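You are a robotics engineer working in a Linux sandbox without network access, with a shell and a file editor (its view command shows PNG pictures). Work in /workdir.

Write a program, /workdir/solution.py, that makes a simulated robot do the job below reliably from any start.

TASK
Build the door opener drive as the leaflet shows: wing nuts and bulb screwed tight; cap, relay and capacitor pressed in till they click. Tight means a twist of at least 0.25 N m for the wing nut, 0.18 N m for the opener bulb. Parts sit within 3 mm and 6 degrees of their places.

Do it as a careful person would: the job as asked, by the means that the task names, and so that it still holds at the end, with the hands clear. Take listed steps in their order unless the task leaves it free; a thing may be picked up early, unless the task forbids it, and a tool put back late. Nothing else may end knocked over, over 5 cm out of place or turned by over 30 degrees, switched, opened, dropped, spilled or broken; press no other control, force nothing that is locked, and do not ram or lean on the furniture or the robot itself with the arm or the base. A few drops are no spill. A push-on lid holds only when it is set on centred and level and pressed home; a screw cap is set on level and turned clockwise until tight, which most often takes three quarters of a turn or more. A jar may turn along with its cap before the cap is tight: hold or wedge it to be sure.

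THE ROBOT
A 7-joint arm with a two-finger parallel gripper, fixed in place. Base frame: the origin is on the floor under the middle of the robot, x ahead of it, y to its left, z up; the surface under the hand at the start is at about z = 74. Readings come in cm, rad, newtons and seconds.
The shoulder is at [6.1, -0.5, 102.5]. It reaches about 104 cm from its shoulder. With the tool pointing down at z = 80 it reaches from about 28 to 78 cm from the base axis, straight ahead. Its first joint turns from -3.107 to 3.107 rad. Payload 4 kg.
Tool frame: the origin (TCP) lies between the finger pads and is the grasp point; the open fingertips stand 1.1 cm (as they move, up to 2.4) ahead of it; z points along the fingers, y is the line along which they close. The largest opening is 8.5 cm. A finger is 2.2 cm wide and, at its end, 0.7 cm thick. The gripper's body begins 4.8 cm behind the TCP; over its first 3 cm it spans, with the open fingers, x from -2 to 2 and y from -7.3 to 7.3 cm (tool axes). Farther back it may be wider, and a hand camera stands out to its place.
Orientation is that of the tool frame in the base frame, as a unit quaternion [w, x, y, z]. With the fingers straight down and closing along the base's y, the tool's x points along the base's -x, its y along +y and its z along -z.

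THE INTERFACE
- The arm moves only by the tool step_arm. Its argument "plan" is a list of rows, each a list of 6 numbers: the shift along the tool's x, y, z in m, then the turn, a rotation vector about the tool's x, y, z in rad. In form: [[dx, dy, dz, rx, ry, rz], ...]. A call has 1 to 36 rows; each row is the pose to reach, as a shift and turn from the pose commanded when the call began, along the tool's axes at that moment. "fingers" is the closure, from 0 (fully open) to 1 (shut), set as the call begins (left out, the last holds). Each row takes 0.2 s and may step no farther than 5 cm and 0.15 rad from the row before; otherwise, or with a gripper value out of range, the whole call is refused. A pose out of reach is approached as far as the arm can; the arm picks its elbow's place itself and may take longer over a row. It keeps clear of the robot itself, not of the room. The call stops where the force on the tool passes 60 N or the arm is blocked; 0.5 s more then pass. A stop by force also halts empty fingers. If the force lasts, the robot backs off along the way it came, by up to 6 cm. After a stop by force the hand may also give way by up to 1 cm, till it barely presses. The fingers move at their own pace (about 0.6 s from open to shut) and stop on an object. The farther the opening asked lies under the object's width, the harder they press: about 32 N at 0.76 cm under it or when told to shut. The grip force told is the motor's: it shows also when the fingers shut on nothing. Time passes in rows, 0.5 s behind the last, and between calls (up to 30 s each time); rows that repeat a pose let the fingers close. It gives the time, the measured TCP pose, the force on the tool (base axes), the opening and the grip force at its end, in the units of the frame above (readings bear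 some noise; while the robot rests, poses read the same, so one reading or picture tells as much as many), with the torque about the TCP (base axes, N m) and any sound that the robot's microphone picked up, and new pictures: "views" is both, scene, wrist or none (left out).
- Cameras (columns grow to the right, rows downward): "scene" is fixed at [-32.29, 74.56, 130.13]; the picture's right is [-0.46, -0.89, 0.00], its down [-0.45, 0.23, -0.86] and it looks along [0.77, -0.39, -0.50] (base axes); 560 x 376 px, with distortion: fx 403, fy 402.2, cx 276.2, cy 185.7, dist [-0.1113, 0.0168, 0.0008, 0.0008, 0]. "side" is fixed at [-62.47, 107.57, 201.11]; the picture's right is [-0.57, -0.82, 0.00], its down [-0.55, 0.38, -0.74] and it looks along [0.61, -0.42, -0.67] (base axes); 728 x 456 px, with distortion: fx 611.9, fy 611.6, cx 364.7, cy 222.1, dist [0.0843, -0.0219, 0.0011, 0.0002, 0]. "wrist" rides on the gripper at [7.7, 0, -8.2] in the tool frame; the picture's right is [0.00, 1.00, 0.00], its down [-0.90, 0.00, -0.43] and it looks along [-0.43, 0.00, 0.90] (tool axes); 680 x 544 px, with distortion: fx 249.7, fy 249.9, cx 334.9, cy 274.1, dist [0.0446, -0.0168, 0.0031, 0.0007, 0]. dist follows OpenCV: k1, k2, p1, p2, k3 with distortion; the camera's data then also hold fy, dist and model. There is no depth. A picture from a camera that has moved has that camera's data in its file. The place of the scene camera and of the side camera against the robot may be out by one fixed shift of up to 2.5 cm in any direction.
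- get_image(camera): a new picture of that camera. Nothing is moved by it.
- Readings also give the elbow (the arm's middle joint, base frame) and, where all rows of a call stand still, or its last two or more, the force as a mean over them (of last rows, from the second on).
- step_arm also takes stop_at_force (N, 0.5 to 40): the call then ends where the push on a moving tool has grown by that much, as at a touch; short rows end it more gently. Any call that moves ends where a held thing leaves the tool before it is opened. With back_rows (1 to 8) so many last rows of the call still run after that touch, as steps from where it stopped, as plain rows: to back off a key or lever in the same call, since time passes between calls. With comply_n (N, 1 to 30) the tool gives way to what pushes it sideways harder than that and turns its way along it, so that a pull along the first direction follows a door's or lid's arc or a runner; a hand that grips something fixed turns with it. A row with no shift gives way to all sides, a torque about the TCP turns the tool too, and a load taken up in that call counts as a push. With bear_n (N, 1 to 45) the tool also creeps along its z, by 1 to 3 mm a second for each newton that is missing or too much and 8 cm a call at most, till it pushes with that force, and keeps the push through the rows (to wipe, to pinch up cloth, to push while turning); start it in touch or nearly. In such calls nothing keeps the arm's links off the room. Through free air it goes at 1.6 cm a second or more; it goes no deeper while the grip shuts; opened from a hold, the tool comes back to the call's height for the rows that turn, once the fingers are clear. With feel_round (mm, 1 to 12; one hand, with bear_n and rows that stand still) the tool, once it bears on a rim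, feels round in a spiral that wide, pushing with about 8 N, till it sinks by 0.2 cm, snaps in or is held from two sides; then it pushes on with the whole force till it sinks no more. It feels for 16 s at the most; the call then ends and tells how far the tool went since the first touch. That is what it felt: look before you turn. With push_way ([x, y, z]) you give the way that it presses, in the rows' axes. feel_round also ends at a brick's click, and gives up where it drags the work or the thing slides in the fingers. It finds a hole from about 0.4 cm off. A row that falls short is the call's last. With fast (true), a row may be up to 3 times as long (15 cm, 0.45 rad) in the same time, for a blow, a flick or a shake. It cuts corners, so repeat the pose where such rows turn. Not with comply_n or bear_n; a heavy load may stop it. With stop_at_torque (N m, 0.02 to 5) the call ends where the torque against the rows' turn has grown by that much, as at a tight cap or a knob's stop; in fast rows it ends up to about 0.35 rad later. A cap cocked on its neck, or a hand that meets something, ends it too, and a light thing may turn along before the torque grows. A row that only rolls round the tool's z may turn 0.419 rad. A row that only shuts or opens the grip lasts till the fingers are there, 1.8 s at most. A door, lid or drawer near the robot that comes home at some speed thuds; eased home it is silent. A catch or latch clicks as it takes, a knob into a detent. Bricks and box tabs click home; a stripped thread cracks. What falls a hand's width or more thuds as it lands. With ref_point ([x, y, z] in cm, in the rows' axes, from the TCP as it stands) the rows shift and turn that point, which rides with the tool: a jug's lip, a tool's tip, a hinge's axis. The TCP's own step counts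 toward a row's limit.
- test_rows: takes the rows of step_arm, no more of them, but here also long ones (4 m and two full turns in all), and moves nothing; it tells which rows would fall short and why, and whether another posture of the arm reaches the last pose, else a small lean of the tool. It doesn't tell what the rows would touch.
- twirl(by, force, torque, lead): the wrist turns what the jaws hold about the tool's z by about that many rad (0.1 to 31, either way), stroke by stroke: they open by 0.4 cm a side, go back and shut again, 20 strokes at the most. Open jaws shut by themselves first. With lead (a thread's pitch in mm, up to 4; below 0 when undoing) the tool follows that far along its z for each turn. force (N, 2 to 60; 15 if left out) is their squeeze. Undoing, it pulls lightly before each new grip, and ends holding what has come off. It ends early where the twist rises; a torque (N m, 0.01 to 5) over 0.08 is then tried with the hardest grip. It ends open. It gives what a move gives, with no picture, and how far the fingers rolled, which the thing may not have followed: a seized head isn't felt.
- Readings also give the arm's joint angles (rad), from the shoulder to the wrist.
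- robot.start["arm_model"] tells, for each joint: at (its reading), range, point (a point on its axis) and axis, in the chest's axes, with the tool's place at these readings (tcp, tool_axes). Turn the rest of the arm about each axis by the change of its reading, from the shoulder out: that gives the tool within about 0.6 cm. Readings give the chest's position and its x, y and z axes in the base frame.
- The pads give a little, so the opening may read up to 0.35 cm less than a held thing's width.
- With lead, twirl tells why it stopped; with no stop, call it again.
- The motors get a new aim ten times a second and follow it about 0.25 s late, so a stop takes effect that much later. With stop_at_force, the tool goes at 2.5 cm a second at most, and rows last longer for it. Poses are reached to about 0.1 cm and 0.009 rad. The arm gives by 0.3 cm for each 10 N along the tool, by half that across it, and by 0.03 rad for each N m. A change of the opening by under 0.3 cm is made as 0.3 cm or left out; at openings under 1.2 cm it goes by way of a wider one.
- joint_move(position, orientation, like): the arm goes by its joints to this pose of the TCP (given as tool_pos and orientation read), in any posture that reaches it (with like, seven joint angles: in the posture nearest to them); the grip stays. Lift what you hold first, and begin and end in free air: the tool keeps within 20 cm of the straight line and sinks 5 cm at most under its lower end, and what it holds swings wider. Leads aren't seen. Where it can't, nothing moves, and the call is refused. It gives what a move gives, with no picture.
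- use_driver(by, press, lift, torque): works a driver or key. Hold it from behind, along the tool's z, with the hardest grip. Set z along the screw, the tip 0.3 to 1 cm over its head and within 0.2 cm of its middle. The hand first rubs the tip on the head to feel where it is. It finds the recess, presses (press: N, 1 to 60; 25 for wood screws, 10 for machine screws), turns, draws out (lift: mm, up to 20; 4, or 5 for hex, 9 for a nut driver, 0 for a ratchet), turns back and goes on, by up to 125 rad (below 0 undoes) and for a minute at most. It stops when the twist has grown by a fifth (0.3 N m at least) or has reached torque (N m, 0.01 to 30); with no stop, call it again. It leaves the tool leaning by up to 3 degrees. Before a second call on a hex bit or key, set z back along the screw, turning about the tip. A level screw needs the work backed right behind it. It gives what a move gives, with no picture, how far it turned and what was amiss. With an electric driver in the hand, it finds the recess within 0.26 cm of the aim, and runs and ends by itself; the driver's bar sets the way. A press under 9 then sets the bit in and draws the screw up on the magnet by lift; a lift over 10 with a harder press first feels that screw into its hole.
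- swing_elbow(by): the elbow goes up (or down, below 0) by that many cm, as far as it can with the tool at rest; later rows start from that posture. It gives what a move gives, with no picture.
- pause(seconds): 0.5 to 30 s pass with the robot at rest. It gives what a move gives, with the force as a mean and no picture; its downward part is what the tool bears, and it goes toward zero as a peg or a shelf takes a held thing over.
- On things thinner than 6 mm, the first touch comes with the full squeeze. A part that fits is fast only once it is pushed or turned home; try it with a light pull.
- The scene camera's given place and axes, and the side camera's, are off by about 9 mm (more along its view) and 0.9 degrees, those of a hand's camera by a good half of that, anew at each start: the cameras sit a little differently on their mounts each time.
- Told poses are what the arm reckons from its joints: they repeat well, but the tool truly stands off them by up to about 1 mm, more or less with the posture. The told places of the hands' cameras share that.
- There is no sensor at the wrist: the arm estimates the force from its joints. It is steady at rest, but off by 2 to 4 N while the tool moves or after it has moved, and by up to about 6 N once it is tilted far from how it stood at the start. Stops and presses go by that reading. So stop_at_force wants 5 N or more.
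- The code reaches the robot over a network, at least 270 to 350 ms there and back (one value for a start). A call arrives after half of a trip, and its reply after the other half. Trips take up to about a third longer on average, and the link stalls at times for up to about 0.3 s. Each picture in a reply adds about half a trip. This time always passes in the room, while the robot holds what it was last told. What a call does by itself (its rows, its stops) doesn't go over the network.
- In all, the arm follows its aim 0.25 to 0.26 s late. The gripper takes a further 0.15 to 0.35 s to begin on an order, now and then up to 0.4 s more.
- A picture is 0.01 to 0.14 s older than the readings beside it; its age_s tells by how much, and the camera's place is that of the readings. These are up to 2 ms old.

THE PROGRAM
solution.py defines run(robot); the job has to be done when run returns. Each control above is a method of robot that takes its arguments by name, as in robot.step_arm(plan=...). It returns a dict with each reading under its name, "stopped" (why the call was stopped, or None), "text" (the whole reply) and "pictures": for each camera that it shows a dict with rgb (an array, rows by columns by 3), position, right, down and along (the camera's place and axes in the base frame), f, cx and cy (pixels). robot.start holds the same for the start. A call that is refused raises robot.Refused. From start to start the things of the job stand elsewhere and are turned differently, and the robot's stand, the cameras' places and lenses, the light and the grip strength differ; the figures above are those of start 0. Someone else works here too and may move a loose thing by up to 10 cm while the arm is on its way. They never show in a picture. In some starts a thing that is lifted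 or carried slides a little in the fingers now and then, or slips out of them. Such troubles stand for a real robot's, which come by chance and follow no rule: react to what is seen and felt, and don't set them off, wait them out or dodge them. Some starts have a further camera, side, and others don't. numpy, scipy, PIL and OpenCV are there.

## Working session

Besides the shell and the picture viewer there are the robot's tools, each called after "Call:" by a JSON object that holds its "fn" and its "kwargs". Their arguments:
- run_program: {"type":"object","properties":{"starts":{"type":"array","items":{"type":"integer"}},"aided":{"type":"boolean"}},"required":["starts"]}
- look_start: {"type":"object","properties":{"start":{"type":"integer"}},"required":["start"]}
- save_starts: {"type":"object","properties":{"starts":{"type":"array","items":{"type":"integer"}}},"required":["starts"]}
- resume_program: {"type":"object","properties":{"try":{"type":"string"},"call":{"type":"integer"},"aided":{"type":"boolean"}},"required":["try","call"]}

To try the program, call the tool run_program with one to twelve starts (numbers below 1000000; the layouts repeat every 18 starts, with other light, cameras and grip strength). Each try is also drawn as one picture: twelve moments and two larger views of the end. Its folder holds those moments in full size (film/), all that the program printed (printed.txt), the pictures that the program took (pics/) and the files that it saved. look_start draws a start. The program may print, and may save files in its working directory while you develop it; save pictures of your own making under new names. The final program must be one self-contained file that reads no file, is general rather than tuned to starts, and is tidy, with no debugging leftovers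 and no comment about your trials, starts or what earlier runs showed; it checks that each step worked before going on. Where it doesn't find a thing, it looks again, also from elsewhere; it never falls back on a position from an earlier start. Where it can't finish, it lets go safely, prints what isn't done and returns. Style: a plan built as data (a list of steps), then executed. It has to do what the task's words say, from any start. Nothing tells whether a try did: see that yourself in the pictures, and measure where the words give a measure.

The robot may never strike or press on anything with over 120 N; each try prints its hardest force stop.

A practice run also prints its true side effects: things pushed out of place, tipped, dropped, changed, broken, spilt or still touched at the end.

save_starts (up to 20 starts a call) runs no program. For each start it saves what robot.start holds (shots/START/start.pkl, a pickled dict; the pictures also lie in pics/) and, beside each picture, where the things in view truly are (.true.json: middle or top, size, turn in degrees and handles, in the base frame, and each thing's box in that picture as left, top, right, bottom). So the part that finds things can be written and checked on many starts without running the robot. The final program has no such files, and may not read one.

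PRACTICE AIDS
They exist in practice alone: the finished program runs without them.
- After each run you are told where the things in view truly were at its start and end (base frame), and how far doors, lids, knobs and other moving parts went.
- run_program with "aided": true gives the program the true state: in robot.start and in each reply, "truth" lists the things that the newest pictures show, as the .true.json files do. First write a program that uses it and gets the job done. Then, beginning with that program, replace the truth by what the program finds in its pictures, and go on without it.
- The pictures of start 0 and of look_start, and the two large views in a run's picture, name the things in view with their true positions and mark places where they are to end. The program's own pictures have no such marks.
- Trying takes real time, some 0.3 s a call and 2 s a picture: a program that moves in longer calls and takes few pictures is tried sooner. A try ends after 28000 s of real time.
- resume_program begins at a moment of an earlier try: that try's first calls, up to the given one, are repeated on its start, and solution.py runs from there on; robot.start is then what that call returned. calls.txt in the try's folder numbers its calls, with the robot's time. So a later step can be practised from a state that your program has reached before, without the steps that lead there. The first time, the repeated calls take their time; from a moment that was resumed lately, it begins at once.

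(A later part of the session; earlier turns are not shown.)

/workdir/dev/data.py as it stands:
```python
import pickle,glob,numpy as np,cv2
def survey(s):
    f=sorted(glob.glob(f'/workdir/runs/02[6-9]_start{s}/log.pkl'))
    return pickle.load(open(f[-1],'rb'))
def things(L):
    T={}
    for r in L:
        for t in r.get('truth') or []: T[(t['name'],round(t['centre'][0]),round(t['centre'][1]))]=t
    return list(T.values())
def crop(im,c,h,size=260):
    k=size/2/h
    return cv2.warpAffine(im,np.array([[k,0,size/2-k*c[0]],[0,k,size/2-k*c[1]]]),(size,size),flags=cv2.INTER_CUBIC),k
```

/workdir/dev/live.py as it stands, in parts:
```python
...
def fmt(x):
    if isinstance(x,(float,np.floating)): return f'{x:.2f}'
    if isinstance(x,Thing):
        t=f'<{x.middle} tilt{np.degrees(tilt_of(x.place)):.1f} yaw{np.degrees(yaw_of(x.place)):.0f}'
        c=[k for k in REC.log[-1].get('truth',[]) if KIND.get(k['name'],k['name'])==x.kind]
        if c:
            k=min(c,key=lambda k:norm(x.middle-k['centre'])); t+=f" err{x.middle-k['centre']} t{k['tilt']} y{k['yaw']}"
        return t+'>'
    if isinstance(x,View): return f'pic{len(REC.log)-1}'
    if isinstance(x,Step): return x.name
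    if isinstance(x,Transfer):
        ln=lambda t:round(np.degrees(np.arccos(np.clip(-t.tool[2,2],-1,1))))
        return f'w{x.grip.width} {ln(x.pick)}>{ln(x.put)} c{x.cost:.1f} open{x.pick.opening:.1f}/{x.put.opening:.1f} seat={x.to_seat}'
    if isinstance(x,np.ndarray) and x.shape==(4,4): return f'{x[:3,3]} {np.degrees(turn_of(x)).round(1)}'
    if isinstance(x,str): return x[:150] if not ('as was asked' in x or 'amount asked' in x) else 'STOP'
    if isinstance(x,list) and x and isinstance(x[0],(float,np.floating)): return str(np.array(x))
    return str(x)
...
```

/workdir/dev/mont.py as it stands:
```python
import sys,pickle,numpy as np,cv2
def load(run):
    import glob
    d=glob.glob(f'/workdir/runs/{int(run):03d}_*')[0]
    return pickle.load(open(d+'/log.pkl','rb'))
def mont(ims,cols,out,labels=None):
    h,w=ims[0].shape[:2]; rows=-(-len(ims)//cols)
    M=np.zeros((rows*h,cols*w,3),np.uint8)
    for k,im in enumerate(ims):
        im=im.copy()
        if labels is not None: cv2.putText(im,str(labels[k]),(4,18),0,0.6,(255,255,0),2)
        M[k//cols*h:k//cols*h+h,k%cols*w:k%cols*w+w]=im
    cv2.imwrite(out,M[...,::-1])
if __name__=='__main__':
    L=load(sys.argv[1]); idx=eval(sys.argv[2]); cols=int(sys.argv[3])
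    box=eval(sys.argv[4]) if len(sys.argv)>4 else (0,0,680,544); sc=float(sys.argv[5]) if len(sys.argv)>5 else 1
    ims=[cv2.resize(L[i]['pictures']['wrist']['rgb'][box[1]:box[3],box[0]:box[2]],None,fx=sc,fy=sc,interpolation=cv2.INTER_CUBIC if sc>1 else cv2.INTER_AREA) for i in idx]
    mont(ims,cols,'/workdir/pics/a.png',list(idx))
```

```bash
cd /workdir; cat src/c_shape.py src/cc_kinds.py
```

```text
# ------------------------------------------------------------------------------------------ shapes

# The look of each material when it faces up, against the table's: brightness, warmth (red over blue)
# and greenness on a log scale, and the spread of each.
COLOURS = {
    "table": (0.0, -0.06, 0.01, 0.27, 0.17, 0.04),
    "wood": (0.25, 0.1, 0.075, 0.27, 0.13, 0.03),
    "bronze": (0.15, 0.58, 0.18, 0.35, 0.22, 0.06),
    "steel": (0.45, -0.45, 0.0, 0.45, 0.16, 0.05),
    "grey": (0.1, -0.55, 0.0, 0.35, 0.15, 0.05),
    "white": (0.8, -0.4, 0.02, 0.3, 0.13, 0.05),
    "paper": (0.65, -0.37, 0.01, 0.45, 0.13, 0.05),
    "black": (-0.42, -0.38, -0.02, 0.35, 0.2, 0.06),
    "hole": (-0.7, 0.0, 0.0, 0.6, 0.6, 0.12),
    "red": (0.0, 0.56, -0.38, 0.35, 0.3, 0.12),
    "yellow": (0.35, 0.7, 0.38, 0.35, 0.3, 0.1),
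    "green": (-0.05, -0.75, 0.42, 0.35, 0.25, 0.14),
    "blue": (0.1, -1.28, -0.12, 0.35, 0.27, 0.08),
}
ALIKE = {"bronze": ["wood"], "yellow": ["wood"], "white": ["paper", "steel"], "steel": ["paper", "white", "grey"]}
SHADE = 0.7  # how much darker a face looks when it stands upright

# How much brighter than the table the uncoloured materials look when they face up.
TONES = {"white": 1.2, "steel": 0.7, "grey": 0.5, "black": -0.6, "hole": -0.61}


@dataclass
class Loft:
    """A skin over a stack of rings, with one material for each band between two rings."""
    rings: np.ndarray
    materials: list
    crisp: bool = True  # whether its edges are exact enough to be looked for in pictures

    def at(self, place):
        return replace(self, rings=moved(place, self.rings))


def lathe(materials, profile, sides=24, crisp=True):
    """A turned body. The profile lists (radius, height); a radius may be given for each side."""
    angles = circle(sides)
    rings = [np.column_stack([radius * np.cos(angles), radius * np.sin(angles), np.full(sides, z)])
             for radius, z in profile]
    names = materials.split()
    return Loft(np.array(rings), names * (len(rings) - 1) if len(names) == 1 else names, crisp)


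def hexagon(across, sides=24):
    """Radii that make a lathe's ring a hexagon with a flat toward y."""
    return across / 2 / np.cos(wrap(circle(sides) - pi / 2, pi / 3))


def prism(material, outline, low, high, crisp=True):
    """An upright prism over a counter-clockwise outline."""
    outline = np.array(outline, float)
    middle = np.tile(outline.mean(axis=0), (len(outline), 1))
    rings = [np.column_stack([ring, np.full(len(ring), z)])
             for ring, z in ((middle, low), (outline, low), (outline, high), (middle, high))]
    return Loft(np.array(rings), [material] * 3, crisp)


def block(material, x, y, z, crisp=True):
    """A box over the given ranges of x, y and z."""
    return prism(material, [(x[0], y[0]), (x[1], y[0]), (x[1], y[1]), (x[0], y[1])], *z, crisp)


def rounded(length, width, radius, steps=4):
    """The outline of a rectangle with round corners."""
    return [(sx * (length / 2 - radius) + radius * cos(angle), sy * (width / 2 - radius) + radius * sin(angle))
            for quarter, (sx, sy) in enumerate(((1, 1), (-1, 1), (-1, -1), (1, -1)))
            for angle in (quarter + np.linspace(0, 1, steps)) * pi / 2]


def wall(material, outline_at, profile):
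    """A wall round a floor plan; the profile lists (inset, height)."""
    rings = [[(x, y, z) for x, y in outline_at(inset)] for inset, z in profile]
    return Loft(np.array(rings), [material] * (len(rings) - 1))


def patch(materials, outline, x, y, z):
    """A label or a hole's mouth on a top face; the materials are the face's and the patch's."""
    rings = [[(x + size * u, y + size * v, z + 0.01) for u, v in outline] for size in (1.02, 1, 0)]
    return Loft(np.array(rings), materials.split())


def disc(radius):
    return [(radius * cos(angle), radius * sin(angle)) for angle in circle(20)]


class Shape:
    """A thing's surface, sampled into points on its faces and on its edges."""

    def __init__(self, *lofts, spacing=0.35):
        faces, edges, triangles, paints = [], [], [], []
        for loft in lofts:
            rings, names = loft.rings, np.array(loft.materials)
            after = np.roll(rings, -1, axis=1)
            quads = np.stack([rings[:-1], after[:-1], after[1:], rings[1:]], axis=2)
            normals = unit(np.cross(quads[:, :, 2] - quads[:, :, 0], quads[:, :, 3] - quads[:, :, 1]))
            triangles += [quads[:, :, picks].reshape(-1, 3, 3) for picks in ([0, 1, 2], [0, 2, 3])]
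            paints += [np.repeat(names, quads.shape[1])] * 2
            for band, side in np.ndindex(quads.shape[:2]):
                points, area = self.spread(quads[band, side], spacing)
                faces += [(point, normals[band, side], share, names[band]) for point, share in zip(points, area)]
            if loft.crisp:
                edges += self.edges_of(rings, normals, names, spacing)
        self.points, self.normals, self.areas, materials = map(np.array, zip(*faces))
        self.colours = np.array([COLOURS[name] for name in materials], np.float32)
        self.edges = [np.array(column) for column in zip(*edges)]
        if edges:
            self.edges[3] = np.vectorize(TONES.get, otypes=[float])(self.edges[3], np.nan)
        triangles = np.vstack(triangles)
        proper = norm(np.cross(*(triangles[:, 1:] - triangles[:, :1]).swapaxes(0, 1)), axis=1) > 1e-9
        self.triangles, self.paints = triangles[proper], np.concatenate(paints)[proper]
        self.vertices = np.unique(self.triangles.reshape(-1, 3).round(3), axis=0)
        self.box = np.array([[self.vertices.min(axis=0), self.vertices.max(axis=0)]])
        self.middle = self.box[0].mean(axis=0)
        self.radius = norm(self.vertices - self.middle, axis=1).max()
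        cloud = np.vstack([self.vertices, *self.edges[:1], self.points])
        self.cloud = cloud[np.unique((cloud / spacing).round(), axis=0, return_index=True)[1]]

    @staticmethod
    def spread(quad, spacing):
        """Points spread evenly over a face, and the area that each stands for."""
        a, b, c, d = quad
        counts = [int(max(norm(p), norm(q)) / spacing / 1.3) + 1 for p, q in ((b - a, c - d), (d - a, c - b))]
        u, v = (grid.reshape(-1, 1) for grid in np.meshgrid(*((np.arange(n) + 0.5) / n for n in counts)))
        area = norm(np.cross((b - a) * (1 - v) + (c - d) * v, (d - a) * (1 - u) + (c - b) * u), axis=1)
        return (a + (b - a) * u) * (1 - v) + (d + (c - d) * u) * v, area / len(u)

    @staticmethod
    def edges_of(rings, normals, names, spacing):
        """Points on edges: place, run, the normals and materials to the left and right, and if it is a crease."""
        found = []
        for band, side in np.ndindex(normals.shape[:2]):
            neighbours = [(rings[band + 1, side], (band, side - 1), (band, side))]
            if band:
                neighbours.append((rings[band, (side + 1) % rings.shape[1]], (band, side), (band - 1, side)))
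            for end, left, right in neighbours:
                run, flatness = end - rings[band, side], normals[left] @ normals[right]
                border = names[left[0]] != names[right[0]]
                if norm(run) > 0.03 and (border or flatness < 0.9999):
                    count = int(norm(run) / spacing) + 1
                    found += [(end - run * (k + 0.5) / count, run / count, (normals[left], normals[right]),
                               (names[left[0]], names[right[0]]), border or flatness < 0.7) for k in range(count)]
        return found

    def hides(self, eye, points):
        """Which points lie behind this shape as seen from the eye (all in the shape's frame)."""
        rays, centre = points - eye, self.middle - eye
        hidden = norm(np.cross(unit(rays), centre), axis=1) < self.radius
        if hidden.any():
            a, b, c = (self.triangles - eye).swapaxes(0, 1)
            sides = np.stack([np.cross(b, c), np.cross(c, a), np.cross(a, b)])
            volume = (sides[0] * a).sum(axis=1)
            facing = volume < -1e-9
            near = rays[hidden].astype(np.float32)
            u, v, w = (sides[:, facing] / volume[facing, None]).astype(np.float32) @ near.T
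            hidden[hidden] = ((u > 0) & (v > 0) & (w > 0) & (u + v + w > 1 + 0.08 / norm(near, axis=1))).any(axis=0)
        return hidden


BOSS, STUDS = (-1.5, -1.8), ((-7.3, -1.8), (4.3, -1.8))
LAMP_SOCKET, CAPACITOR_CLIP, RELAY_SOCKET, GUIDES = (11.8, 4.5), (11.4, -5.2), (-12.2, -5.8), (0.0, 7.0)
ALONG_X = about_y(pi / 2)
WING = prism("steel", [(0.7, 0.3), (0.95, 0.3), (1.88, 1.15), (1.88, 1.68), (1.65, 1.96), (1.26, 1.96), (0.7, 1.03)],
             -0.19, 0.19).at(about_x(pi / 2))
TIP = lathe("steel", [(0.42, 10.6), (0.42, 11.78), (0.32, 11.9), (0, 11.9)], 12)
BORE = [(0, -0.01), (hexagon(1.16), -0.01), (0.75, -0.01)]
TEETH = [(radius * cos(tooth + side), radius * sin(tooth + side)) for tooth in circle(9)
         for radius, side in ((1.42, -0.24), (2.05, -0.03), (2.05, 0.03), (1.42, 0.24))]

SHAPES = {
    "chassis": Shape(
        wall("grey", lambda inset: rounded(33.0 - 2 * inset, 19.0 - 2 * inset, 0.83 - inset),
             [(0, 0), (0, 1.54), (0.28, 1.54), (0.28, 0.4)]),
        lathe("grey", [(1.67, 0.4), (1.67, 1.95), (1.03, 1.95), (1.03, 0.4)]).at(shift(*BOSS)),
        lathe("white white hole", [(1.9, 0.4), (1.9, 3.3), (1.33, 3.3), (1.33, 0.4)]).at(shift(*LAMP_SOCKET)),
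        lathe("black", [(2.04, 0.4), (2.04, 2.4), (0, 2.4)]).at(shift(*CAPACITOR_CLIP)),
        block("black", (-1.72, 1.72), (-1.72, 1.72), (0.4, 1.6)).at(shift(*RELAY_SOCKET)),
        *(lathe("steel", [(0.64, 0.4), (0.64, 7.8), (0.37, 7.8), (0.37, 9.3), (0, 9.3)], 12).at(shift(*stud))
          for stud in STUDS),
        *(block("black", (x - 0.47, x + 0.47), (6.42, 7.58), (0.4, 4.1)) for x in (-4.5, 4.5)),
        *(patch("grey white", rounded(3.03, 0.96, 0, 1), x, y, 0.4) for x, y in ((11.8, 1.7), (11.4, -2.2), (-12.2, -3.1))),
        patch("black white", rounded(2.03, 4.63, 0, 1), -12.37, 2.25, 7.1),
        block("grey", (2.44, 2.98), (1.35, 3.3), (0.4, 4.85)),
        block("black", (-14.0, -10.8), (-0.9, 5.4), (0.4, 7.1), crisp=False),
        lathe("hole", [(0, -16.0), (2.45, -16.0), (2.45, -8.8), (0, -8.8)], 12, False).at(shift(0, 2.25, 4.0) @ ALONG_X),
        lathe("hole", [(0.4, -8.8), (0.4, -4.3), (0.95, -4.3), (0.95, 1.3), (0.4, 1.3), (0.4, 2.4)], 8,
              False).at(shift(0, 2.25, 4.0) @ ALONG_X), spacing=0.6),
    "jig": Shape(block("wood", (-5.05, 9.45), (-2.2, 2.2), (0, 0.6)), block("wood", (-9.45, -5.05), (-2.2, 2.2), (0, 2.5)),
                 patch("wood hole", disc(1.35), -7.25, 0, 2.5),
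                 *(block("wood", (x - 0.5, x + 0.5), (-0.6, 0.6), (0.6, 3.6)) for x in (-1.05, 7.95)), spacing=0.55),
    "stand": Shape(block("wood", (-2.5, 2.5), (-2.5, 2.5), (0, 4.5)), patch("wood hole", disc(0.75), 0, 0, 4.5),
                   spacing=0.55),
    "rest": Shape(*(block("wood", (x - 0.5, x + 0.5), (-2.6, 2.6), (0, 0.9)) for x in (-3.4, 3.4)),
                  block("wood", (-2.9, 2.9), (-0.5, 0.5), (0, 0.4)), spacing=0.55),
    "floor": Shape(block("grey", (-16.2, 16.2), (-9.2, 9.2), (0, 0.4), crisp=False), spacing=0.7),
    "table": Shape(block("table", (-70, 70), (0, 75), (-0.05, 0)), spacing=3),
    "leaflet": Shape(block("paper", (-21.3, 21.3), (0, 31.6), (-0.1, 0)).at(about_x(radians(57))),
                     prism("paper", [(0, 0), (0, 19.5), (-26.2, 17.3)], -21.5, 21.5, False).at(ALONG_X), spacing=1.2),
    "bearing": Shape(lathe("bronze bronze bronze bronze bronze hole", [
        (0.7, 0), (0.98, 0), (0.98, 1.22), (1.37, 1.22), (1.37, 2.05), (0.7, 2.05), (0.7, 0)])),
    "shaft": Shape(lathe("steel", [(0, 0), (hexagon(1.1, 12), 0), (hexagon(1.1, 12), 10.6), (0, 10.6)], 12), TIP),
    "shoulder": Shape(lathe("steel", [(hexagon(1.1, 12), 10.55), (hexagon(1.1, 12), 10.6), (0, 10.6)], 12),
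                      replace(TIP, crisp=False), spacing=0.1),
    "gear": Shape(lathe("white", [(0.6, 0), (3.1, 0), (3.1, 1.95), (1.2, 1.95)], crisp=False),
                  lathe("white white hole", [(1.28, 1.95), (1.28, 3.13), (hexagon(1.16), 3.13), (hexagon(1.16), 0)]),
                  lathe("hole white", BORE), spacing=0.4),
    "spacer": Shape(lathe("black black black hole", [(0.7, 0), (1.1, 0), (1.1, 1.14), (0.7, 1.14), (0.7, 0)])),
    "bridge": Shape(prism("steel", rounded(14.54, 3.56, 0.78), 0, 0.72),
                    *(patch("steel hole", disc(radius), x, 0, 0.72) for radius, x in ((1.04, 0), (0.45, -5.8), (0.45, 5.8))),
                    spacing=0.5),
    "nut": Shape(lathe("steel steel steel hole", [(0.42, 0), (0.85, 0), (0.89, 0.87), (0.42, 0.87), (0.42, 0)], 16),
                 WING, WING.at(about_z(pi)), spacing=0.28),
    "sprocket": Shape(prism("black", TEETH, 0, 0.45), lathe("hole black", BORE),
                      lathe("black black hole", [(1.19, 0.45), (1.19, 1.57), (hexagon(1.18), 1.57), (hexagon(1.18), 0.45)])),
    "cap": Shape(lathe("hole red red red red", [(0.45, 1.1), (0.45, 0), (0.88, 0), (0.88, 1.38), (0.72, 1.55), (0, 1.55)]), spacing=0.3),
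    "board": Shape(block("green", (-4.49, 4.49), (-0.08, 0.08), (0, 5.78)),
                   block("white", (-2.99, 2.99), (-0.53, 0.53), (5.6, 6.97)),
                   block("black", (-3.6, -1.4), (-1.35, -0.08), (1.2, 3.3)),
                   block("black", (-0.4, 2.1), (-0.3, -0.08), (3.5, 4.6), crisp=False),
                   block("red", (1.4, 3.3), (-0.98, -0.08), (0.9, 2.2)), spacing=0.45),
    "bulb": Shape(lathe("grey " * 3 + "white " * 8, [
        (0, 0), (0.75, 0), (1.28, 0.2), (1.3, 2.4), (1.5, 3.33), (2.09, 4.93), (2.24, 5.63), (2.3, 6.33),
        (2.15, 7.03), (1.72, 7.73), (0.9, 8.27), (0, 8.4)]), spacing=0.45),
    "capacitor": Shape(lathe("steel steel yellow steel white black", [
        (0, 0), (1.69, 0), (1.69, 3.0), (1.69, 5.37), (1.69, 6.2), (1.48, 6.2), (0, 6.2)]), spacing=0.4),
    "relay": Shape(block("blue", (-1.38, 1.38), (-1.38, 1.38), (0, 2.95))),
}


# ------------------------------------------------------------------------------- the kinds of things

# How far a first guess may be off, as shifts along and turns about x, y and z.
FLAT = (1, 1, 0, 0, 0, 0.2)  # for a thing that stands on the table
SLID = (1, 1, 0, 0, 0, 0.02)  # for one whose turn is known better than its place
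LEVEL = (1, 1, 0.5, 0.01, 0.01, 0.2)  # for one that stands on something else
LOOSE = (1, 1, 0.5, 0.15, 0.15, 0.2)  # for one that may lean on something
FREE = (1, 1, 1, 0.2, 0.2, 0.2)  # for one that may lie any way
UNSURE = (1, 1, 1, 0.02, 0.02, 0.2)  # for one that is seen before the camera is calibrated
STANDING = (0.15, 0.15, 0.05, 0.02, 0.02, 0)  # for one that stands in a hole, about its foot
SEATED = (0.05, 0.05, 0.1, 0.02, 0.02, 0.1)  # for one that has been set in
IN_HAND = (0.15, 0.03, 0.1, 0.01, 0.03, 0.02)  # for one in the fingers, in the tool's axes
BALL_IN_HAND = (0.15, 0.03, 0.1, 0.04, 0.04, 0.04)  # for one that the fingers do not set straight


def tipped(*degrees):
    """For each tilt about a thing's x, the direction in the thing that then points up."""
    return tuple((0.0, sin(radians(tilt)), cos(radians(tilt))) for tilt in degrees)


@dataclass(frozen=True)
class Grip:
    """A place on a thing's z axis where the pads may hold it."""
    width: float
    height: float
    depth: float  # how far the fingertips should pass that place
    sides: int = 24  # the number of directions in which the jaws may close there
    turned: tuple = (0, 0, 0)  # takes the thing's y to the first of them
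    slide: float = 0.7  # how far the pads' middles may be off the place
    play: float = 0.35  # by how much the jaws may close farther than the width


@dataclass
class Kind:
    """How a kind of thing is found and held."""
    material: str  # the colour that gives it away
    size: float  # of a blob of that colour
    height: float  # of that blob
    rests: tuple  # the directions in it that may point up, the usual one first
    grips: tuple = ()  # those to fit it with
    other_grips: tuple = ()  # those that only serve to move it about
    folds: int = 0  # how many ways it fits in a turn about its z; 0 if it is round
    yaws: int = 24  # how many ways of facing are tried in a full turn
    spread: tuple = FLAT
    least: float = 0.5  # the least merit of a match that is believed
    rights: tuple = (0, 17)  # tilts, in degrees, from which it falls back onto its foot
    steady: int = 4  # how many of its rests are steady enough to put it down in

    @property
    def look_alikes(self):
        """The materials that may be taken for its own."""
        return [self.material, "hole", *ALIKE.get(self.material, [])]

    def facings(self, up):
        """The turns about the vertical that look different."""
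        if abs(up[2]) < 0.999:
            return circle(self.yaws)
        return circle(self.yaws)[:self.yaws // self.folds if self.folds else 1]


ACROSS, ENDWISE = (0, 0, pi / 2), (pi / 2, 0, 0)

KINDS = {
    "jig": Kind("wood", 7, 0.8, tipped(0), folds=1, yaws=48),
    "stand": Kind("wood", 5, 4.5, tipped(0), folds=4),
    "shaft": Kind("steel", 3, 1.0, tipped(90, 0), (Grip(1.14, 9.6, 1.1, 6), Grip(1.25, 8.0, 0.35, 6, ACROSS)),
                  (Grip(1.25, 6.0, 0.25, 36),), folds=6, yaws=48, rights=(), steady=1),
    "bridge": Kind("steel", 5, 1.3, tipped(0), (Grip(3.56, 0.4, 0.75, 2),), folds=2, yaws=48, spread=LEVEL, least=0.6),
    "board": Kind("green", 7, 1.5, ((-0.088, 0.992, -0.092), *tipped(-84, 65, 0)),
                  (Grip(6.05, 6.55, 0.4, 2, ACROSS, 1.05),), (Grip(6.97, 3.485, 0.4, 2, ENDWISE),),
                  folds=1, spread=LOOSE, least=0.62, rights=(), steady=2),
    "gear": Kind("white", 6, 2.0, tipped(0, 90, 180), (Grip(2.58, 2.75, 0.55),), (Grip(6.3, 1.0, 0.7),),
                 folds=6, yaws=36),
    "bulb": Kind("white", 4.5, 2.6, tipped(80), (Grip(4.5, 6.1, 1.1),), (Grip(4.5, 6.1, 1.1, 2, (0.4, 0, 0)),),
                 rights=()),
    "capacitor": Kind("yellow", 3, 2.6, tipped(90, 0, 180), (Grip(3.4, 4.5, 1.1),), (Grip(6.2, 3.1, 0.9, 2, ENDWISE),),
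                      rights=(0,)),
    "relay": Kind("blue", 3, 2.4, tipped(0, 90), (Grip(2.78, 2.1, 0.8, 4),), (Grip(2.78, 1.5, 0.8, 4),), folds=4),
    "cap": Kind("red", 2, 1.3, tipped(0, 90, 180), (Grip(1.76, 1.0, 0.55),)),
    "bearing": Kind("bronze", 2.7, 1.8, tipped(0, 72, 90, 180), (Grip(2.72, 1.75, 0.36),),
                    (Grip(2.72, 1.6, 0.7), Grip(1.96, 0.5, 0.45))),
    "sprocket": Kind("black", 3.5, 0.8, tipped(0, 128, 180), (Grip(2.4, 1.2, 0.5),), (Grip(4.0, 0.25, 0.5),),
                     folds=3, yaws=36, least=0.44, rights=(0, 17, 34)),
    "spacer": Kind("black", 2.2, 1.0, tipped(0, 90), (Grip(2.2, 0.75, 0.53),), least=0.44, rights=(0, 17, 34)),
    "nut": Kind("steel", 2.2, 1.0, tipped(0, 90, 121, 180), (Grip(0.39, 1.55, 0.45, 2),),
                (Grip(3.76, 1.35, 0.6, 2, ACROSS), Grip(1.78, 0.45, 0.3, 2)), folds=2, rights=(0, 17, 34)),
}
```

```bash
cd /workdir; cat src/f_arm.py src/g_room.py src/h_grasp.py
```

```text
# ------------------------------------------------------------------------------------------ moving

class Arm:
    """Sends moves and keeps the latest reading. Moves are reckoned from the measured pose."""

    def __init__(self, robot):
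        self.robot = robot
        self.clicked = False  # whether a click has been heard since this was last reset
        self.read(robot.start)

    def read(self, reading):
        w, x, y, z = reading["orientation"]
        self.reading = reading
        self.tool = pose(reading["tool_pos"], Rotation.from_quat([x, y, z, w]).as_rotvec())
        self.joints = np.array(reading["joint angles"])
        self.opening = min(reading["width"], FULL_OPENING)
        self.stopped = reading.get("stopped")
        self.clicked |= bool(re.search(r"heard:.*(snap|click)", reading.get("text", "")))
        if "left the tool" in (self.stopped or ""):
            raise Setback("the part has slipped out of the fingers")

    def rows(self, poses, **options):
        """Follows the poses; returns True if a stop ended the move."""
        for done in range(0, len(poses), 36):
            start = poses[done - 1] if done else self.tool
            steps = [inv(start) @ place for place in poses[done:done + 36]]
            plan = [[*map(float, step[:3, 3] / 100), *map(float, turn_of(step))] for step in steps]
            try:
                self.read(self.robot.step_arm(plan=plan, **options))
            except self.robot.Refused as refusal:
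                raise Setback(f"a move was refused: {refusal}") from refusal
            if self.stopped:
                return True
        return False

    def line(self, goal, step=3.0, turn=0.1, **options):
        """Goes straight to a pose, in rows of at most the given length and turn."""
        change = inv(self.tool) @ goal
        offset, spin = change[:3, 3], turn_of(change)
        count = int(max(norm(offset) / step, norm(spin) / turn)) + 1
        return self.rows([self.tool @ pose(offset * k / count, spin * k / count)
                          for k in range(1, count + 1)], **options)

    def jaws(self, opening):
        self.rows([self.tool], fingers=float(np.clip(1 - opening / FULL_OPENING, 0, 1)))

    def roll(self, angle, advance=0.0, **options):
        """Turns about the tool's z, clockwise as the hand sees it, while advancing along it."""
        count = int(abs(angle) / 0.3) + 1
        return self.rows([self.tool @ pose(advance * k / count * UP, angle * k / count * UP)
                          for k in range(1, count + 1)], **options)

    def swing(self, joints, splits=3):
        """Goes along the straight line in joint space, in shorter hops where a long one is refused."""
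        goal = tool_poses(joints)[0]
        x, y, z, w = Rotation.from_matrix(goal[:3, :3]).as_quat().tolist()
        try:
            self.read(self.robot.joint_move(position=goal[:3, 3].tolist(), orientation=[w, x, y, z],
                                            like=joints.tolist()))
        except self.robot.Refused as refusal:
            if splits:
                self.swing((self.joints + joints) / 2, splits - 1)
                self.swing(joints, splits - 1)
            elif distance(self.tool, goal) < 12 and norm(turn_of(inv(self.tool) @ goal)) < 0.8:
                self.line(goal)
            else:
                raise Setback("the arm cannot get there") from refusal
        if self.stopped:
            raise Setback(f"the arm was stopped on its way: {self.stopped}")


# ----------------------------------------------------------------------------------- keeping clear

FINGER_MARGIN, BODY_MARGIN, TRAVEL_MARGIN = 0.12, 0.45, 1.3


class Obstacles:
    """The table, the robot's own stand and some things, to keep the hand clear of."""

    def __init__(self, table, things, leeway=0.0):
        self.onto_table = inv(table.place)
        self.floors = [thing for thing in things if thing.kind == "floor"]
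        self.leeway = leeway  # by how much the margins may be cut
        clouds = [moved(table.place, [(x, 0, 0) for x in np.arange(-70, 70, 0.7)])]
        for thing in things:
            cloud = moved(thing.place, thing.shape.cloud)
            clouds.append(cloud - 0.8 * thing.place[:3, 1] + 0.5 * UP if thing.kind == "leaflet" else cloud)
        self.points = np.vstack(clouds).astype(np.float32)

    @cached_property
    def tree(self):
        return cKDTree(self.points)

    def lift_at(self, points):
        """How much higher than the table the ground is under some points."""
        return sum(floor.lift_at(points) for floor in self.floors)

    def block(self, tools, opening):
        """A quick test of many tool poses: in which of them a fingertip is plainly in an obstacle."""
        probes = [(x, side * (opening / 2 + 0.375), fingertip(opening) - back, 1)
                  for x in (-0.7, 0, 0.7) for side in (-1, 1) for back in (0.375, 1.1)]
        points = np.einsum("nij,kj->nki", tools[:, :3], probes)
        return np.isfinite(self.tree.query(points, distance_upper_bound=0.49 - self.leeway)[0]).any(axis=1)

    def gaps(self, place, boxes):
        """For boxes given in a frame, the distance of each from the nearest obstacle, up to 4 cm."""
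        points = moved(inv(place), self.points)
        near = ((points > boxes.min(axis=(0, 1)) - 4) & (points < boxes.max(axis=(0, 1)) + 4)).all(axis=1)
        tips = moved(place, corners(boxes))
        _, inward, height = np.moveaxis(moved(self.onto_table, tips), -1, 0)
        height -= self.lift_at(tips)
        own_foot = norm(tips[..., :2], axis=-1) < np.where((height < 8) | (tips[..., 0] < 0), 23, 12)
        return np.minimum(np.minimum(box_gaps(boxes, points[near]), 4),
                          np.where(own_foot, -1, np.maximum(height, -inward)).min(axis=1))

    def slack(self, tool, opening, load=None):
        """How much more room the hand, and a load given in the tool's frame, have than they need."""
        gaps = self.gaps(tool, hand_boxes(opening))
        slack = min(gaps[:4].min() - FINGER_MARGIN, gaps[4:].min() - BODY_MARGIN)
        if load:
            slack = min(slack, self.gaps(tool @ load.place, load.shape.box)[0])
        return slack + self.leeway

    def clear(self, tools, opening, load=None, margin=0.0):
        return all(self.slack(tool, opening, load) > margin for tool in tools)


def between(start, goal, count):
    """Evenly spaced poses on the straight way to the goal, which is the last of them."""
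    change = inv(start) @ goal
    return [start @ pose(change[:3, 3] * k / count, turn_of(change) * k / count) for k in range(1, count + 1)]


def nearest_posture(tool, joints):
    options = postures(tool, [*SWIVELS, joints[2]])
    return min(options, key=lambda option: abs(option - joints).sum(), default=None)


def route(obstacles, start, joints, goal, like, opening, load):
    """A clear way between two poses: how far to rise first, and the posture to swing to before coming down."""
    rises = (0, 3, 6, 10, 15, 22)
    for first_rise, last_rise in sorted(itertools.product(rises, rises), key=lambda pair: pair[0] + 1.1 * pair[1]):
        top, over = (within_reach(shift(z=rise) @ end) if rise else end for rise, end in ((first_rise, start), (last_rise, goal)))
        leave, arrive = nearest_posture(top, joints) if first_rise else joints, nearest_posture(over, like)
        if leave is None or arrive is None:
            continue
        count = int((abs(arrive - leave) @ (8, 8, 4, 6, 3, 4, 2)) * 3) + 3
        shares = np.linspace(0, 1, count)[np.argsort(np.arange(count) * 0.618 % 1), None]
        if (obstacles.clear(tool_poses(leave + (arrive - leave) * shares), opening, load, TRAVEL_MARGIN)
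                and obstacles.clear(between(over, goal, last_rise // 2), opening, load)
                and obstacles.clear(between(start, top, first_rise // 2)[1:], opening, load, -0.3)):
            return top if first_rise else None, arrive
    raise Setback("there is no clear way")


# --------------------------------------------------------------------------------- choosing a grasp

PAD = 1.1  # half a finger's width
HOVER = 6.5  # how far off the hand waits before it goes to a thing
LINE_OF_SIGHT = unit(np.array([-7.7, 0.0, 9.2]))  # from the wrist camera to the fingertips
LET_FALL = 0.15  # how far over the table a thing may be let go
SPARES = (0.7, 1.2, 2.0)  # by how much the open jaws may be wider than the thing


@dataclass
class Stance:
    """The hand at a thing: the poses of both, the posture and opening to come with, and what it all costs."""
    cost: float
    place: np.ndarray
    tool: np.ndarray
    joints: np.ndarray
    opening: float


@dataclass
class Transfer:
    """A thing's way from one site to another in a single grasp."""
    grip: Grip
    pick: Stance
    put: Stance | None  # none if it is only to be put down wherever there is room
    cost: float
    to_seat: bool


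@cache
def grasps(kind, grip):
    """The tool's poses in the thing's frame and their costs: for each way to close and lean, several depths and sides."""
    folds = 1 if grip.turned[0] else KINDS[kind].folds or grip.sides
    depths = [*np.linspace(grip.depth, 0 if grip.depth < 0.6 else 0.15, 5), grip.depth + 0.3]
    fingers, body = np.split(hand_boxes(grip.width), [4])
    fingers[0::2, 1, 1], fingers[1::2, 0, 1] = 9, -9
    poses, costs = [], []
    for turn, pitch in itertools.product(circle(grip.sides)[:grip.sides // folds], circle(48)):
        axes = pose((0, 0, grip.height), grip.turned) @ about_z(turn) @ about_y(pi + pitch)
        cloud = moved(inv(axes), SHAPES[kind].cloud)
        end_on = 25 * max(abs(axes[2, :3] @ LINE_OF_SIGHT) - 0.85, 0) * (SHAPES[kind].box[0, 1, 2] > 5)
        jutting = cloud[abs(cloud[:, 1]) > grip.width / 2 + 0.12]
        for depth, side in itertools.product(depths, grip.slide * np.array([0, -0.5, 0.5, -1, 1])):
            offset = np.array([side, 0, depth - fingertip(grip.width)])
            fits = (box_gaps(fingers + offset, jutting).min() > 0.17
                    and box_gaps(body[:5] + offset, cloud[::3]).min() > 0)
            poses.append(axes @ shift(*offset))
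            costs.append(1.5 * abs(depth / grip.depth - 1) + 0.9 * abs(side) + end_on if fits else np.inf)
    return np.array(poses).reshape(-1, 4, 4), np.array(costs)


def rough_grasps(thing):
    """Grasps from above that bring a thing's outermost points onto the pads, however it lies.

    Yields the cost, the grip and the tool's pose in the thing's frame. The jaws may turn the thing as they close.
    """
    tilts = [0 * UP, *(lean * heading(side) for lean in (0.3, 0.6) for side in circle(8))]
    sides = np.linspace(-1, 1, 5) * max(thing.shape.radius / 3, 1)
    for tilt, turn in itertools.product(tilts, circle(12) / 2):
        axes = inv(thing.place) @ pose(thing.middle, tilt) @ about_z(turn) @ about_y(pi)
        cloud = moved(inv(axes), thing.shape.cloud)
        for side, tip in itertools.product(sides, np.arange(-0.6, 1.1, 0.2)):
            beyond = np.maximum(abs(cloud[:, 0] - side) - PAD, cloud[:, 2] - tip)
            padded, nearby = cloud[beyond < -0.22], cloud[beyond < 0.35, 1]
            if len(padded) < 12 or np.ptp(nearby) > min(np.ptp(padded[:, 1]) + 0.22, FULL_OPENING - SPARES[0]):
                continue
            one, other = (padded[way * padded[:, 1] > (way * padded[:, 1]).max() - 0.08].mean(axis=0) for way in (-1, 1))
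            width, contact = np.ptp(nearby), (one + other) / 2
            askew = norm((one - other) * (1, 0, 1.5)) / width
            if askew < 0.75:
                cost = 4 * askew + 3 * max(0.6 + contact[2] - tip, 0) + abs(contact[0] - side) + 0.5 * abs(contact[0])
                for flip in (0, pi):
                    yield (cost, Grip(width, 0, 0, play=width - 0.25),
                           axes @ shift(side, contact[1], tip - fingertip(width)) @ about_z(flip))


def hover_over(tool):
    """Where the hand waits and looks before it goes to a pose."""
    return within_reach(shift(*HOVER * unit(UP - tool[:3, 2])) @ tool, 71.5)


def opening_for(grip, spare):
    return min(max(grip.width, 1.2) + spare, FULL_OPENING)


class Site:
    """A pose at which a thing is to be picked up or put down, and the ways in which the hand can be there."""

    def __init__(self, kind, place, obstacles, most_lean=100, rise=None, screwed=False, near=None, shunned=(), spins=0):
        spins = spins or (24 if screwed else KINDS[kind].folds or 24)
        self.places = np.array([place @ about_z(spin) for spin in circle(spins)])
        self.kind, self.obstacles, self.most_lean = kind, obstacles, radians(most_lean)
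        self.rise = rise  # of the way in, where that has to be vertical
        self.screwed = screwed  # whether the wrist should have room to turn clockwise
        self.near = near  # a posture to stay near to
        self.shunned = shunned  # tool poses that have been tried in vain
        self.least_costs = cache(lambda grip: self.rough_costs(grip, grasps(kind, grip)[0]).min(axis=0))
        self.stance_of = cache(lambda grip, index: self.stance(grip, grasps(kind, grip)[0][index]))

    def rough_costs(self, grip, poses):
        """What each grasp costs at least, for each way of turning the thing; infinite where it is plainly no good."""
        tools = self.places[:, None] @ poses
        across, sideways, along, height = np.moveaxis(self.obstacles.onto_table[2] @ tools, -1, 0)
        lean = np.arccos(np.clip(-along, -1, 1))
        tips = height + along * fingertip(grip.width) - PAD * abs(across) - (grip.width / 2 + 1.1) * abs(sideways)
        reach = norm(tools[..., :3, 3] - HAND_LENGTH * tools[..., :3, 2] - SHOULDER, axis=-1)
        tips -= self.obstacles.lift_at(tools[..., :3, 3])
        fine = (lean < self.most_lean + 0.01) & (tips > 0.17) & (abs(sideways) < 0.55) & (reach < 71.8) & (reach > 27)
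        fine &= (lean < 1.2) | (height > 7) | (self.obstacles.onto_table[1] @ tools @ (0, 0, -6, 1) < 0)
        costs = 1.7 * lean * (1 + lean) + 4 * abs(sideways) + 0.3 * np.maximum(reach - 68, 0)
        failures = np.zeros(costs.shape)
        for tool in self.shunned:
            across, sideways, along = np.moveaxis((tools * tool)[..., :3, :3].sum(axis=-2), -1, 0)
            alike = (norm((tools - tool)[..., :3, 3], axis=-1) < 2) & (abs(sideways) > 0.95) & (along > 0.93)
            failures += alike * (1 + 0.3 * (across > 0))
        fine &= failures < 2
        fine[fine] = ~self.obstacles.block(tools[fine], opening_for(grip, SPARES[0]))
        return np.where(fine, costs + 3 * failures, np.inf)

    def offers(self, grips):
        """Whether the hand can be here with any of the grips."""
        totals = {grip: grasps(self.kind, grip)[1] + self.least_costs(grip) for grip in grips}
        return any(self.stance_of(grip, index) for grip, costs in totals.items()
                   for index in np.argsort(costs)[:np.isfinite(costs).sum()])

    def stance(self, grip, grasp):
        """The best way for the hand to be here with a grasp, or None."""
        rough, best = self.rough_costs(grip, grasp[None])[:, 0], None
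        for spin in np.argsort(rough)[:np.isfinite(rough).sum()]:
            tool = self.places[spin] @ grasp
            joints = postures(tool)
            costs = rough[spin] + strain(joints) + 0.5 * self.screwed * np.maximum(0.6 - joints[:, 6], 0)
            if self.near is not None:
                costs += 0.25 * abs(joints - self.near).sum(axis=1)
            for spare in SPARES if costs.min(initial=np.inf) < (best.cost if best else np.inf) else ():
                cost, opening = costs.min() + 0.5 * (SPARES[-1] - spare), opening_for(grip, spare)
                if not self.approachable(tool, joints[costs.argmin()], opening):
                    break
                if not best or cost < best.cost:
                    best = Stance(cost, self.places[spin], tool, joints[costs.argmin()], opening)
        return best

    def approachable(self, tool, joints, opening):
        above = hover_over(tool) if self.rise is None else shift(z=self.rise) @ tool
        if norm(wrist_of(above)) > 72 or not self.obstacles.clear([tool, *between(tool, above, 4)], opening):
            return False
        posture = nearest_posture(above, joints)
        return posture is not None and abs(posture - joints).max() < 1.2


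def transfer(grips, source, target, budget=np.inf):
    """The best way to carry a thing from one site to another in a single grasp, or None."""
    best = None
    for grip in grips:
        costs, puts = grasps(source.kind, grip)[1], target.least_costs(grip)
        bounds = costs + source.least_costs(grip) + puts
        for index in np.argsort(bounds):
            if bounds[index] >= budget:
                break
            pick = source.stance_of(grip, index)
            put = pick and costs[index] + pick.cost + puts[index] < budget and target.stance_of(grip, index)
            if put and costs[index] + pick.cost + put.cost < budget:
                best = Transfer(grip, pick, put, costs[index] + pick.cost + put.cost, target.rise is not None)
                budget = best.cost - 0.1
    return best


def rough_transfer(thing, source):
    """The best way to lift a thing out of where it lies askew or hemmed in, or None."""
    best = None
    for cost, grip, grasp in sorted(rough_grasps(thing), key=first):
        if best and cost + 1 > best.cost:
            break
        pick = source.stance(grip, grasp)
        if pick and (not best or cost + pick.cost < best.cost):
            best = Transfer(grip, pick, None, cost + pick.cost, False)
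    return best


def free_spots(table, obstacles, radius, near):
    """Places on the table with room round them, the handiest first."""
    grid = level_grid(table.place, (-60, 60), (radius + 4, 45), 2.5).reshape(-1, 3)
    inner = obstacles.points[moved(obstacles.onto_table, obstacles.points)[:, 1] > 0.1]
    room = cKDTree(inner[:, :2]).query(grid[:, :2])[0] - radius
    out = norm((grid - SHOULDER)[:, :2], axis=1)
    awkward = 0.5 * abs(out - 52) + 0.1 * norm(grid - near, axis=1) - np.minimum(room, 7)
    spots = []
    for spot in grid[room > 2][np.argsort(awkward[room > 2])]:
        if all(norm(spot - other) > 7 for other in spots):
            spots.append(spot)
    return spots[:8]


def resting_places(thing, table, obstacles):
    """Groups of free poses in which a thing may be let go on the table, the most nearly upright first."""
    traits = KINDS[thing.kind]
    rests = {*traits.rests[:traits.steady], *tipped(*traits.rights)}
    spots = free_spots(table, obstacles, thing.shape.radius, thing.middle)
    for up, spot in itertools.product(sorted(rests, key=lambda up: -up[2]), spots):
        yield [shift(*spot) @ about_z(yaw) @ resting(thing.kind, up) for yaw in traits.facings(up)[::2]]


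def settled(thing):
    """A thing as it comes to rest when it is let go just over the table."""
    if tilt_of(thing.place) > 0.7:
        return thing.carried(shift(z=TABLE_HEIGHT - thing.bottom))
    upright = shift(*thing.middle[:2], TABLE_HEIGHT) @ resting(thing.kind, UP)
    return replace(thing, place=spun_like(upright, thing.place))


def awkwardness(thing):
    """Grows as a thing lies more tilted, farther out, and with its top turned away from the robot."""
    outward = (thing.middle - SHOULDER)[:2]
    return tilt_of(thing.place) + 0.2 * unit(outward) @ thing.place[:2, 2] + 0.04 * max(norm(outward) - 65, 0)


def waystations(thing, table, obstacles):
    """Groups of poses in which a thing might be put down to be taken anew, the best group first."""
    if thing.kind == "board":
        # Lying flat, it can be taken the way that it is fitted only from beyond the table's edge.
        flat = resting(thing.kind, max(KINDS[thing.kind].rests[:2], key=lambda up: thing.place[2, :3] @ up))
        outward = about_z(-pi / 2 - np.arctan2(flat[1, 2], flat[0, 2])) @ flat
        for turns in ((0,), (-20, 20), (-40, 40)):
            yield [table.place @ shift(x, 5.3 + abs(turn) / 40) @ about_z(radians(turn)) @ outward
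                   for x in range(-60, 61, 5) for turn in turns]
    yield from (group for group in resting_places(thing, table, obstacles) if group[0][2, 2] > thing.place[2, 2] - 0.2)


def plan_transfer(thing, source, seat, table, fussy):
    """The next carry on a thing's way to its seat, or None. A fussy plan avoids an awkward direct one."""
    traits, obstacles = KINDS[thing.kind], source.obstacles
    if not source.offers(traits.grips + traits.other_grips):
        return None
    direct = transfer(traits.grips, source, seat)
    if direct and (direct.cost < 7 or not fussy):
        return direct
    halfway = None
    for group in waystations(thing, table, obstacles):
        best, budget = None, direct.cost + 3 if direct else np.inf
        for there in sorted((Thing(thing.kind, place) for place in group), key=awkwardness):
            if box_gaps(thing.shape.box, moved(inv(there.place), obstacles.points))[0] < 0.8:
                continue
            station = Site(thing.kind, shift(z=LET_FALL) @ there.place, obstacles, 62)
            onward = transfer(traits.grips, Site(thing.kind, settled(there).place, obstacles), seat, budget)
            nearer = awkwardness(there) < awkwardness(thing) - 0.1
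            if onward or (nearer and not halfway and not direct):
                carry = transfer(traits.grips + traits.other_grips, source, station,
                                 budget - onward.cost if onward else np.inf)
                if carry and onward:
                    best, budget = carry, carry.cost + onward.cost - 0.1
                halfway = halfway or carry
        if best:
            return best
    return direct or halfway
```

```bash
cd /workdir; sed -i 's/ln=lambda t:round(np.degrees/ln=lambda t:t and round(np.degrees/; s/open{x.pick.opening:.1f}\/{x.put.opening:.1f}/open{x.pick.opening:.1f}\/{x.put.opening if x.put else 0:.1f}/' dev/live.py; cat dev/env.py; cat dev/log.sh; ls runs | tail -3; ls runs/036*
```

```text
import sys,glob,time,pickle
sys.path.insert(0,'/workdir/dev')
from data import *
from mont import mont,load
note=lambda *a:0
for f in sorted(glob.glob('/workdir/src/*.py')): exec(compile(open(f).read(),f,'exec'))
np.set_printoptions(precision=3,suppress=True,linewidth=170)
def tool_of(r):
    w,x,y,z=r['orientation']; return pose(r['tool_pos'],Rotation.from_quat([x,y,z,w]).as_rotvec())
def mkview(r,mount=np.eye(4)):
    v=View(r['pictures']['wrist'],mount,Thing(hand_outline(round(min(r['width'],8.5),1)),tool_of(r))); v.rgb=r['pictures']['wrist']['rgb']; v.reading=r
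    return v
def draw(v,things,size=300,margin=1.3,blockers=(),focus=None,dots=True):
    things=things if isinstance(things,(list,tuple)) else [things]
    f=things[0]; uv=v.project(moved(f.place,f.shape.vertices) if focus is None else focus); c=(uv.max(0)+uv.min(0))/2; h=(uv.max(0)-uv.min(0)).max()/2*margin+3
    im,k=crop(np.clip(v.image,0,255).astype(np.uint8) if not hasattr(v,'rgb') else v.rgb,c,h,size)
    im=np.clip(255*(im/255.)**0.75,0,255).astype(np.uint8)
    for t in things if dots else []:
        for q in (v.project(v.outline(t,blockers)[0])-c)*k+size/2: cv2.circle(im,tuple(np.round(q*16).astype(int).tolist()),20,(0,255,0) if t.kind!='board' else (255,0,255),-1,cv2.LINE_AA,4)
    return im
def show(ims,cols,labels=None): mont(ims,cols,'/workdir/pics/a.png',labels)
STARTS=[s for s in range(18) if glob.glob(f'/workdir/runs/02[6-9]_start{s}/log.pkl')]
def true_chassis(s):
    T=things(survey(s)); c=[t for t in T if 'chassis' in t['name']]
    if c: return pose((*c[0]['centre'][:2],74),(0,0,radians(c[0]['yaw'])))
SIFT=pickle.load(open('/workdir/dev/sift.pkl','rb'))
def ref_mount(s): return pose(SIFT[s][:3],SIFT[s][3:6])
def ortho(V,T,x,y,z,res=0.02,weight=None):
    X,Y=np.meshgrid(np.arange(x[0],x[1],res),np.arange(y[1],y[0],-res)); P=moved(T,np.dstack([X,Y,0*X+z]))
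    return [View.sample(v.rgb.astype(np.float32),v.project(P)) for v in V]
def grid(im,x,y,res=0.02,step=1):
    im=np.clip(im,0,255).astype(np.uint8).copy()
    for a in np.arange(np.ceil(x[0]/step)*step,x[1],step):
        u=int(round((a-x[0])/res)); im[::4,min(u,im.shape[1]-1)]=(0,255,0); cv2.putText(im,f'{a:g}',(u+2,im.shape[0]-4),0,0.4,(0,255,255),1)
    for a in np.arange(np.ceil(y[0]/step)*step,y[1],step):
        u=int(round((y[1]-a)/res)); im[min(u,im.shape[0]-1),::4]=(0,255,0); cv2.putText(im,f'{a:g}',(2,u-2),0,0.4,(0,255,255),1)
    return im
def fit_params(kind,build,p0,cases,spread=(1,1,0.02,0.002,0.002,0.2),reaches=(3,2.5,2,1.5,1.5),prior=0.3,blockers=None):
    """cases: list of [thing, views]; p0: dict. fits shape params and each case's pose"""
    names=list(p0); p=np.array([p0[n] for n in names],float); pi0=p.copy(); spread=np.array(spread,float)
    mk=lambda p:build(type('P',(),dict(zip(names,p))))
    for reach in reaches:
        S=SHAPES[kind]=mk(p); J=[]
        for i in range(len(p)):
            for h in (1e-5,-1e-5):
                q=p.copy(); q[i]+=h; e=mk(q).edges[0]
                if e.shape==S.edges[0].shape and abs(e-S.edges[0]).max()<1e-2: break
            J.append((e-S.edges[0])/h)
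        J=np.array(J); H=np.eye(len(p))/prior**2; g=-(p-pi0)/prior**2; res=[]
        for case in cases:
            bl=case[2] if len(case)>2 else ()
            case[0]=refine(case[0],case[1],spread,reaches=(reach,),blockers=bl); t=case[0]; A=[];B=[];O=[];W=[]
            for v in case[1]:
                pts,pulls,o,w=edge_equations(v,t,bl,reach)
                if not len(pts): continue
                A.append(np.einsum('pnk,nk->np',J[:,v.drawn],pulls@t.place[:3,:3])); B.append(twist_columns(shift(*t.middle),pts,pulls)*spread); O.append(o); W.append(w/(1+(o/(reach/2))**2)/0.36)
            A,B,O,W=map(np.concatenate,(A,B,O,W)); res.append(np.average(abs(O),weights=W))
            Hb=np.linalg.inv(B.T*W@B+np.eye(6)); AB=A.T*W@B
            H+=A.T*W@A-AB@Hb@AB.T; g+=A.T*W@O-AB@Hb@(B.T*W@O)
        p=p+np.linalg.solve(H,g)
    SHAPES[kind]=mk(p); print(kind,'res',np.mean(res).round(3),', '.join(f'{n}={x:.2f}' for n,x in zip(names,p)))
    return dict(zip(names,p))
CAL=pickle.load(open('/workdir/dev/cal.pkl','rb'))
def setup(s):
    L=survey(s); return L,Thing('chassis',CAL[s][0]),[mkview(r,CAL[s][1]) for r in L[1:]]
KIND={'flanged bearing':'bearing','drive shaft':'shaft','nylon gear':'gear','shaft spacer':'spacer','bearing bridge':'bridge','chain sprocket':'sprocket','control board':'board','wing nut':'nut','shaft cap':'cap','motor capacitor':'capacitor','motor relay':'relay','opener bulb':'bulb'}
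def upright_cases(kind,starts,n=3,extra=True):
    out=[]
    for s in starts:
        L,ch,V=setup(s)
        if s==5 and extra: V=V+[mkview(r,CAL[5][1]) for r in load(4)[17:]]
        for t in things(L):
            if KIND.get(t['name'])==kind:
                th=Thing(kind,pose((*t['centre'][:2],ch.place[2,3]+{'shaft':0.5,'bridge':0.9}.get(kind,0)),(0,0,radians(t['yaw']))))
                W=[v for v in V if v.sees(moved(th.place,th.shape.vertices[::5])).all()]; W.sort(key=lambda v:norm(v.eye-th.middle))
                out.append([th,W[:n]])
    return out
def tint(V,ch):
    P=moved(ch.place,[(x,y,0) for x in np.arange(-48,48,2.) for y in np.arange(-20,22,2.) if abs(x)>19 or abs(y)>12])
    for v in V:
        Q=P[v.sees(P)]; v.colours-=np.median(v.sample(v.colours,v.project(Q)[None])[0],axis=0)
def run_data(run):
    d=glob.glob(f'/workdir/runs/{run}')[0]; L=pickle.load(open(d+'/log.pkl','rb')); E=pickle.load(open(d+'/events.pkl','rb'))
    for r in L:
        for p in r.get('pictures',{}).values():
            if isinstance(p['rgb'],bytes): p['rgb']=cv2.imdecode(np.frombuffer(p['rgb'],np.uint8),1)
    return L,E
def bench_at(L,e):
    B=Bench.__new__(Bench); th=lambda t:t and Thing(*t); B.arm=Arm.__new__(Arm); B.arm.clicked=False; B.arm.read(L[e['pic']])
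    B.mount=e['mount']; B.table=th(e['table']); B.chassis=th(e['chassis']); B.loose=[th(t) for t in e['loose']]; B.fitted={PLAN[k]:th(v) for k,v in e['fitted'].items()}; B.load=th(e['load'])
    v=mkview(L[e['pic']],B.mount); B.balance(v); return B,v,[Thing(*t) for t in e['things']]
#!/bin/bash
# log.sh RUN FROM TO [width]
sed -n "/step $2/,/step $3/p" /workdir/runs/$1/log.txt | grep -v -e " snug" -e " stroke" -e ": done" -e " setback" -e " chassis 0" -e " width " | sed 's/\[ */[/g; s/  */ /g; s/^ //; s/^\([0-9]*\) [0-9]* /\1 /; s/ y-\?[0-9]*\.0>/>/' | cut -c1-${4:-150}
036_start3
036_start4
036_start6
runs/036_start0:
calls.txt
events.pkl
film
film.png
log.pkl
log.txt
pics
printed.txt
solution.py
trace.txt

runs/036_start3:
calls.txt
events.pkl
film
film.png
log.pkl
log.txt
pics
printed.txt
solution.py
trace.txt

runs/036_start4:
calls.txt
events.pkl
film
film.png
log.pkl
log.txt
pics
printed.txt
solution.py
trace.txt

runs/036_start6:
calls.txt
events.pkl
film
film.png
log.pkl
log.txt
pics
printed.txt
solution.py
trace.txt
```

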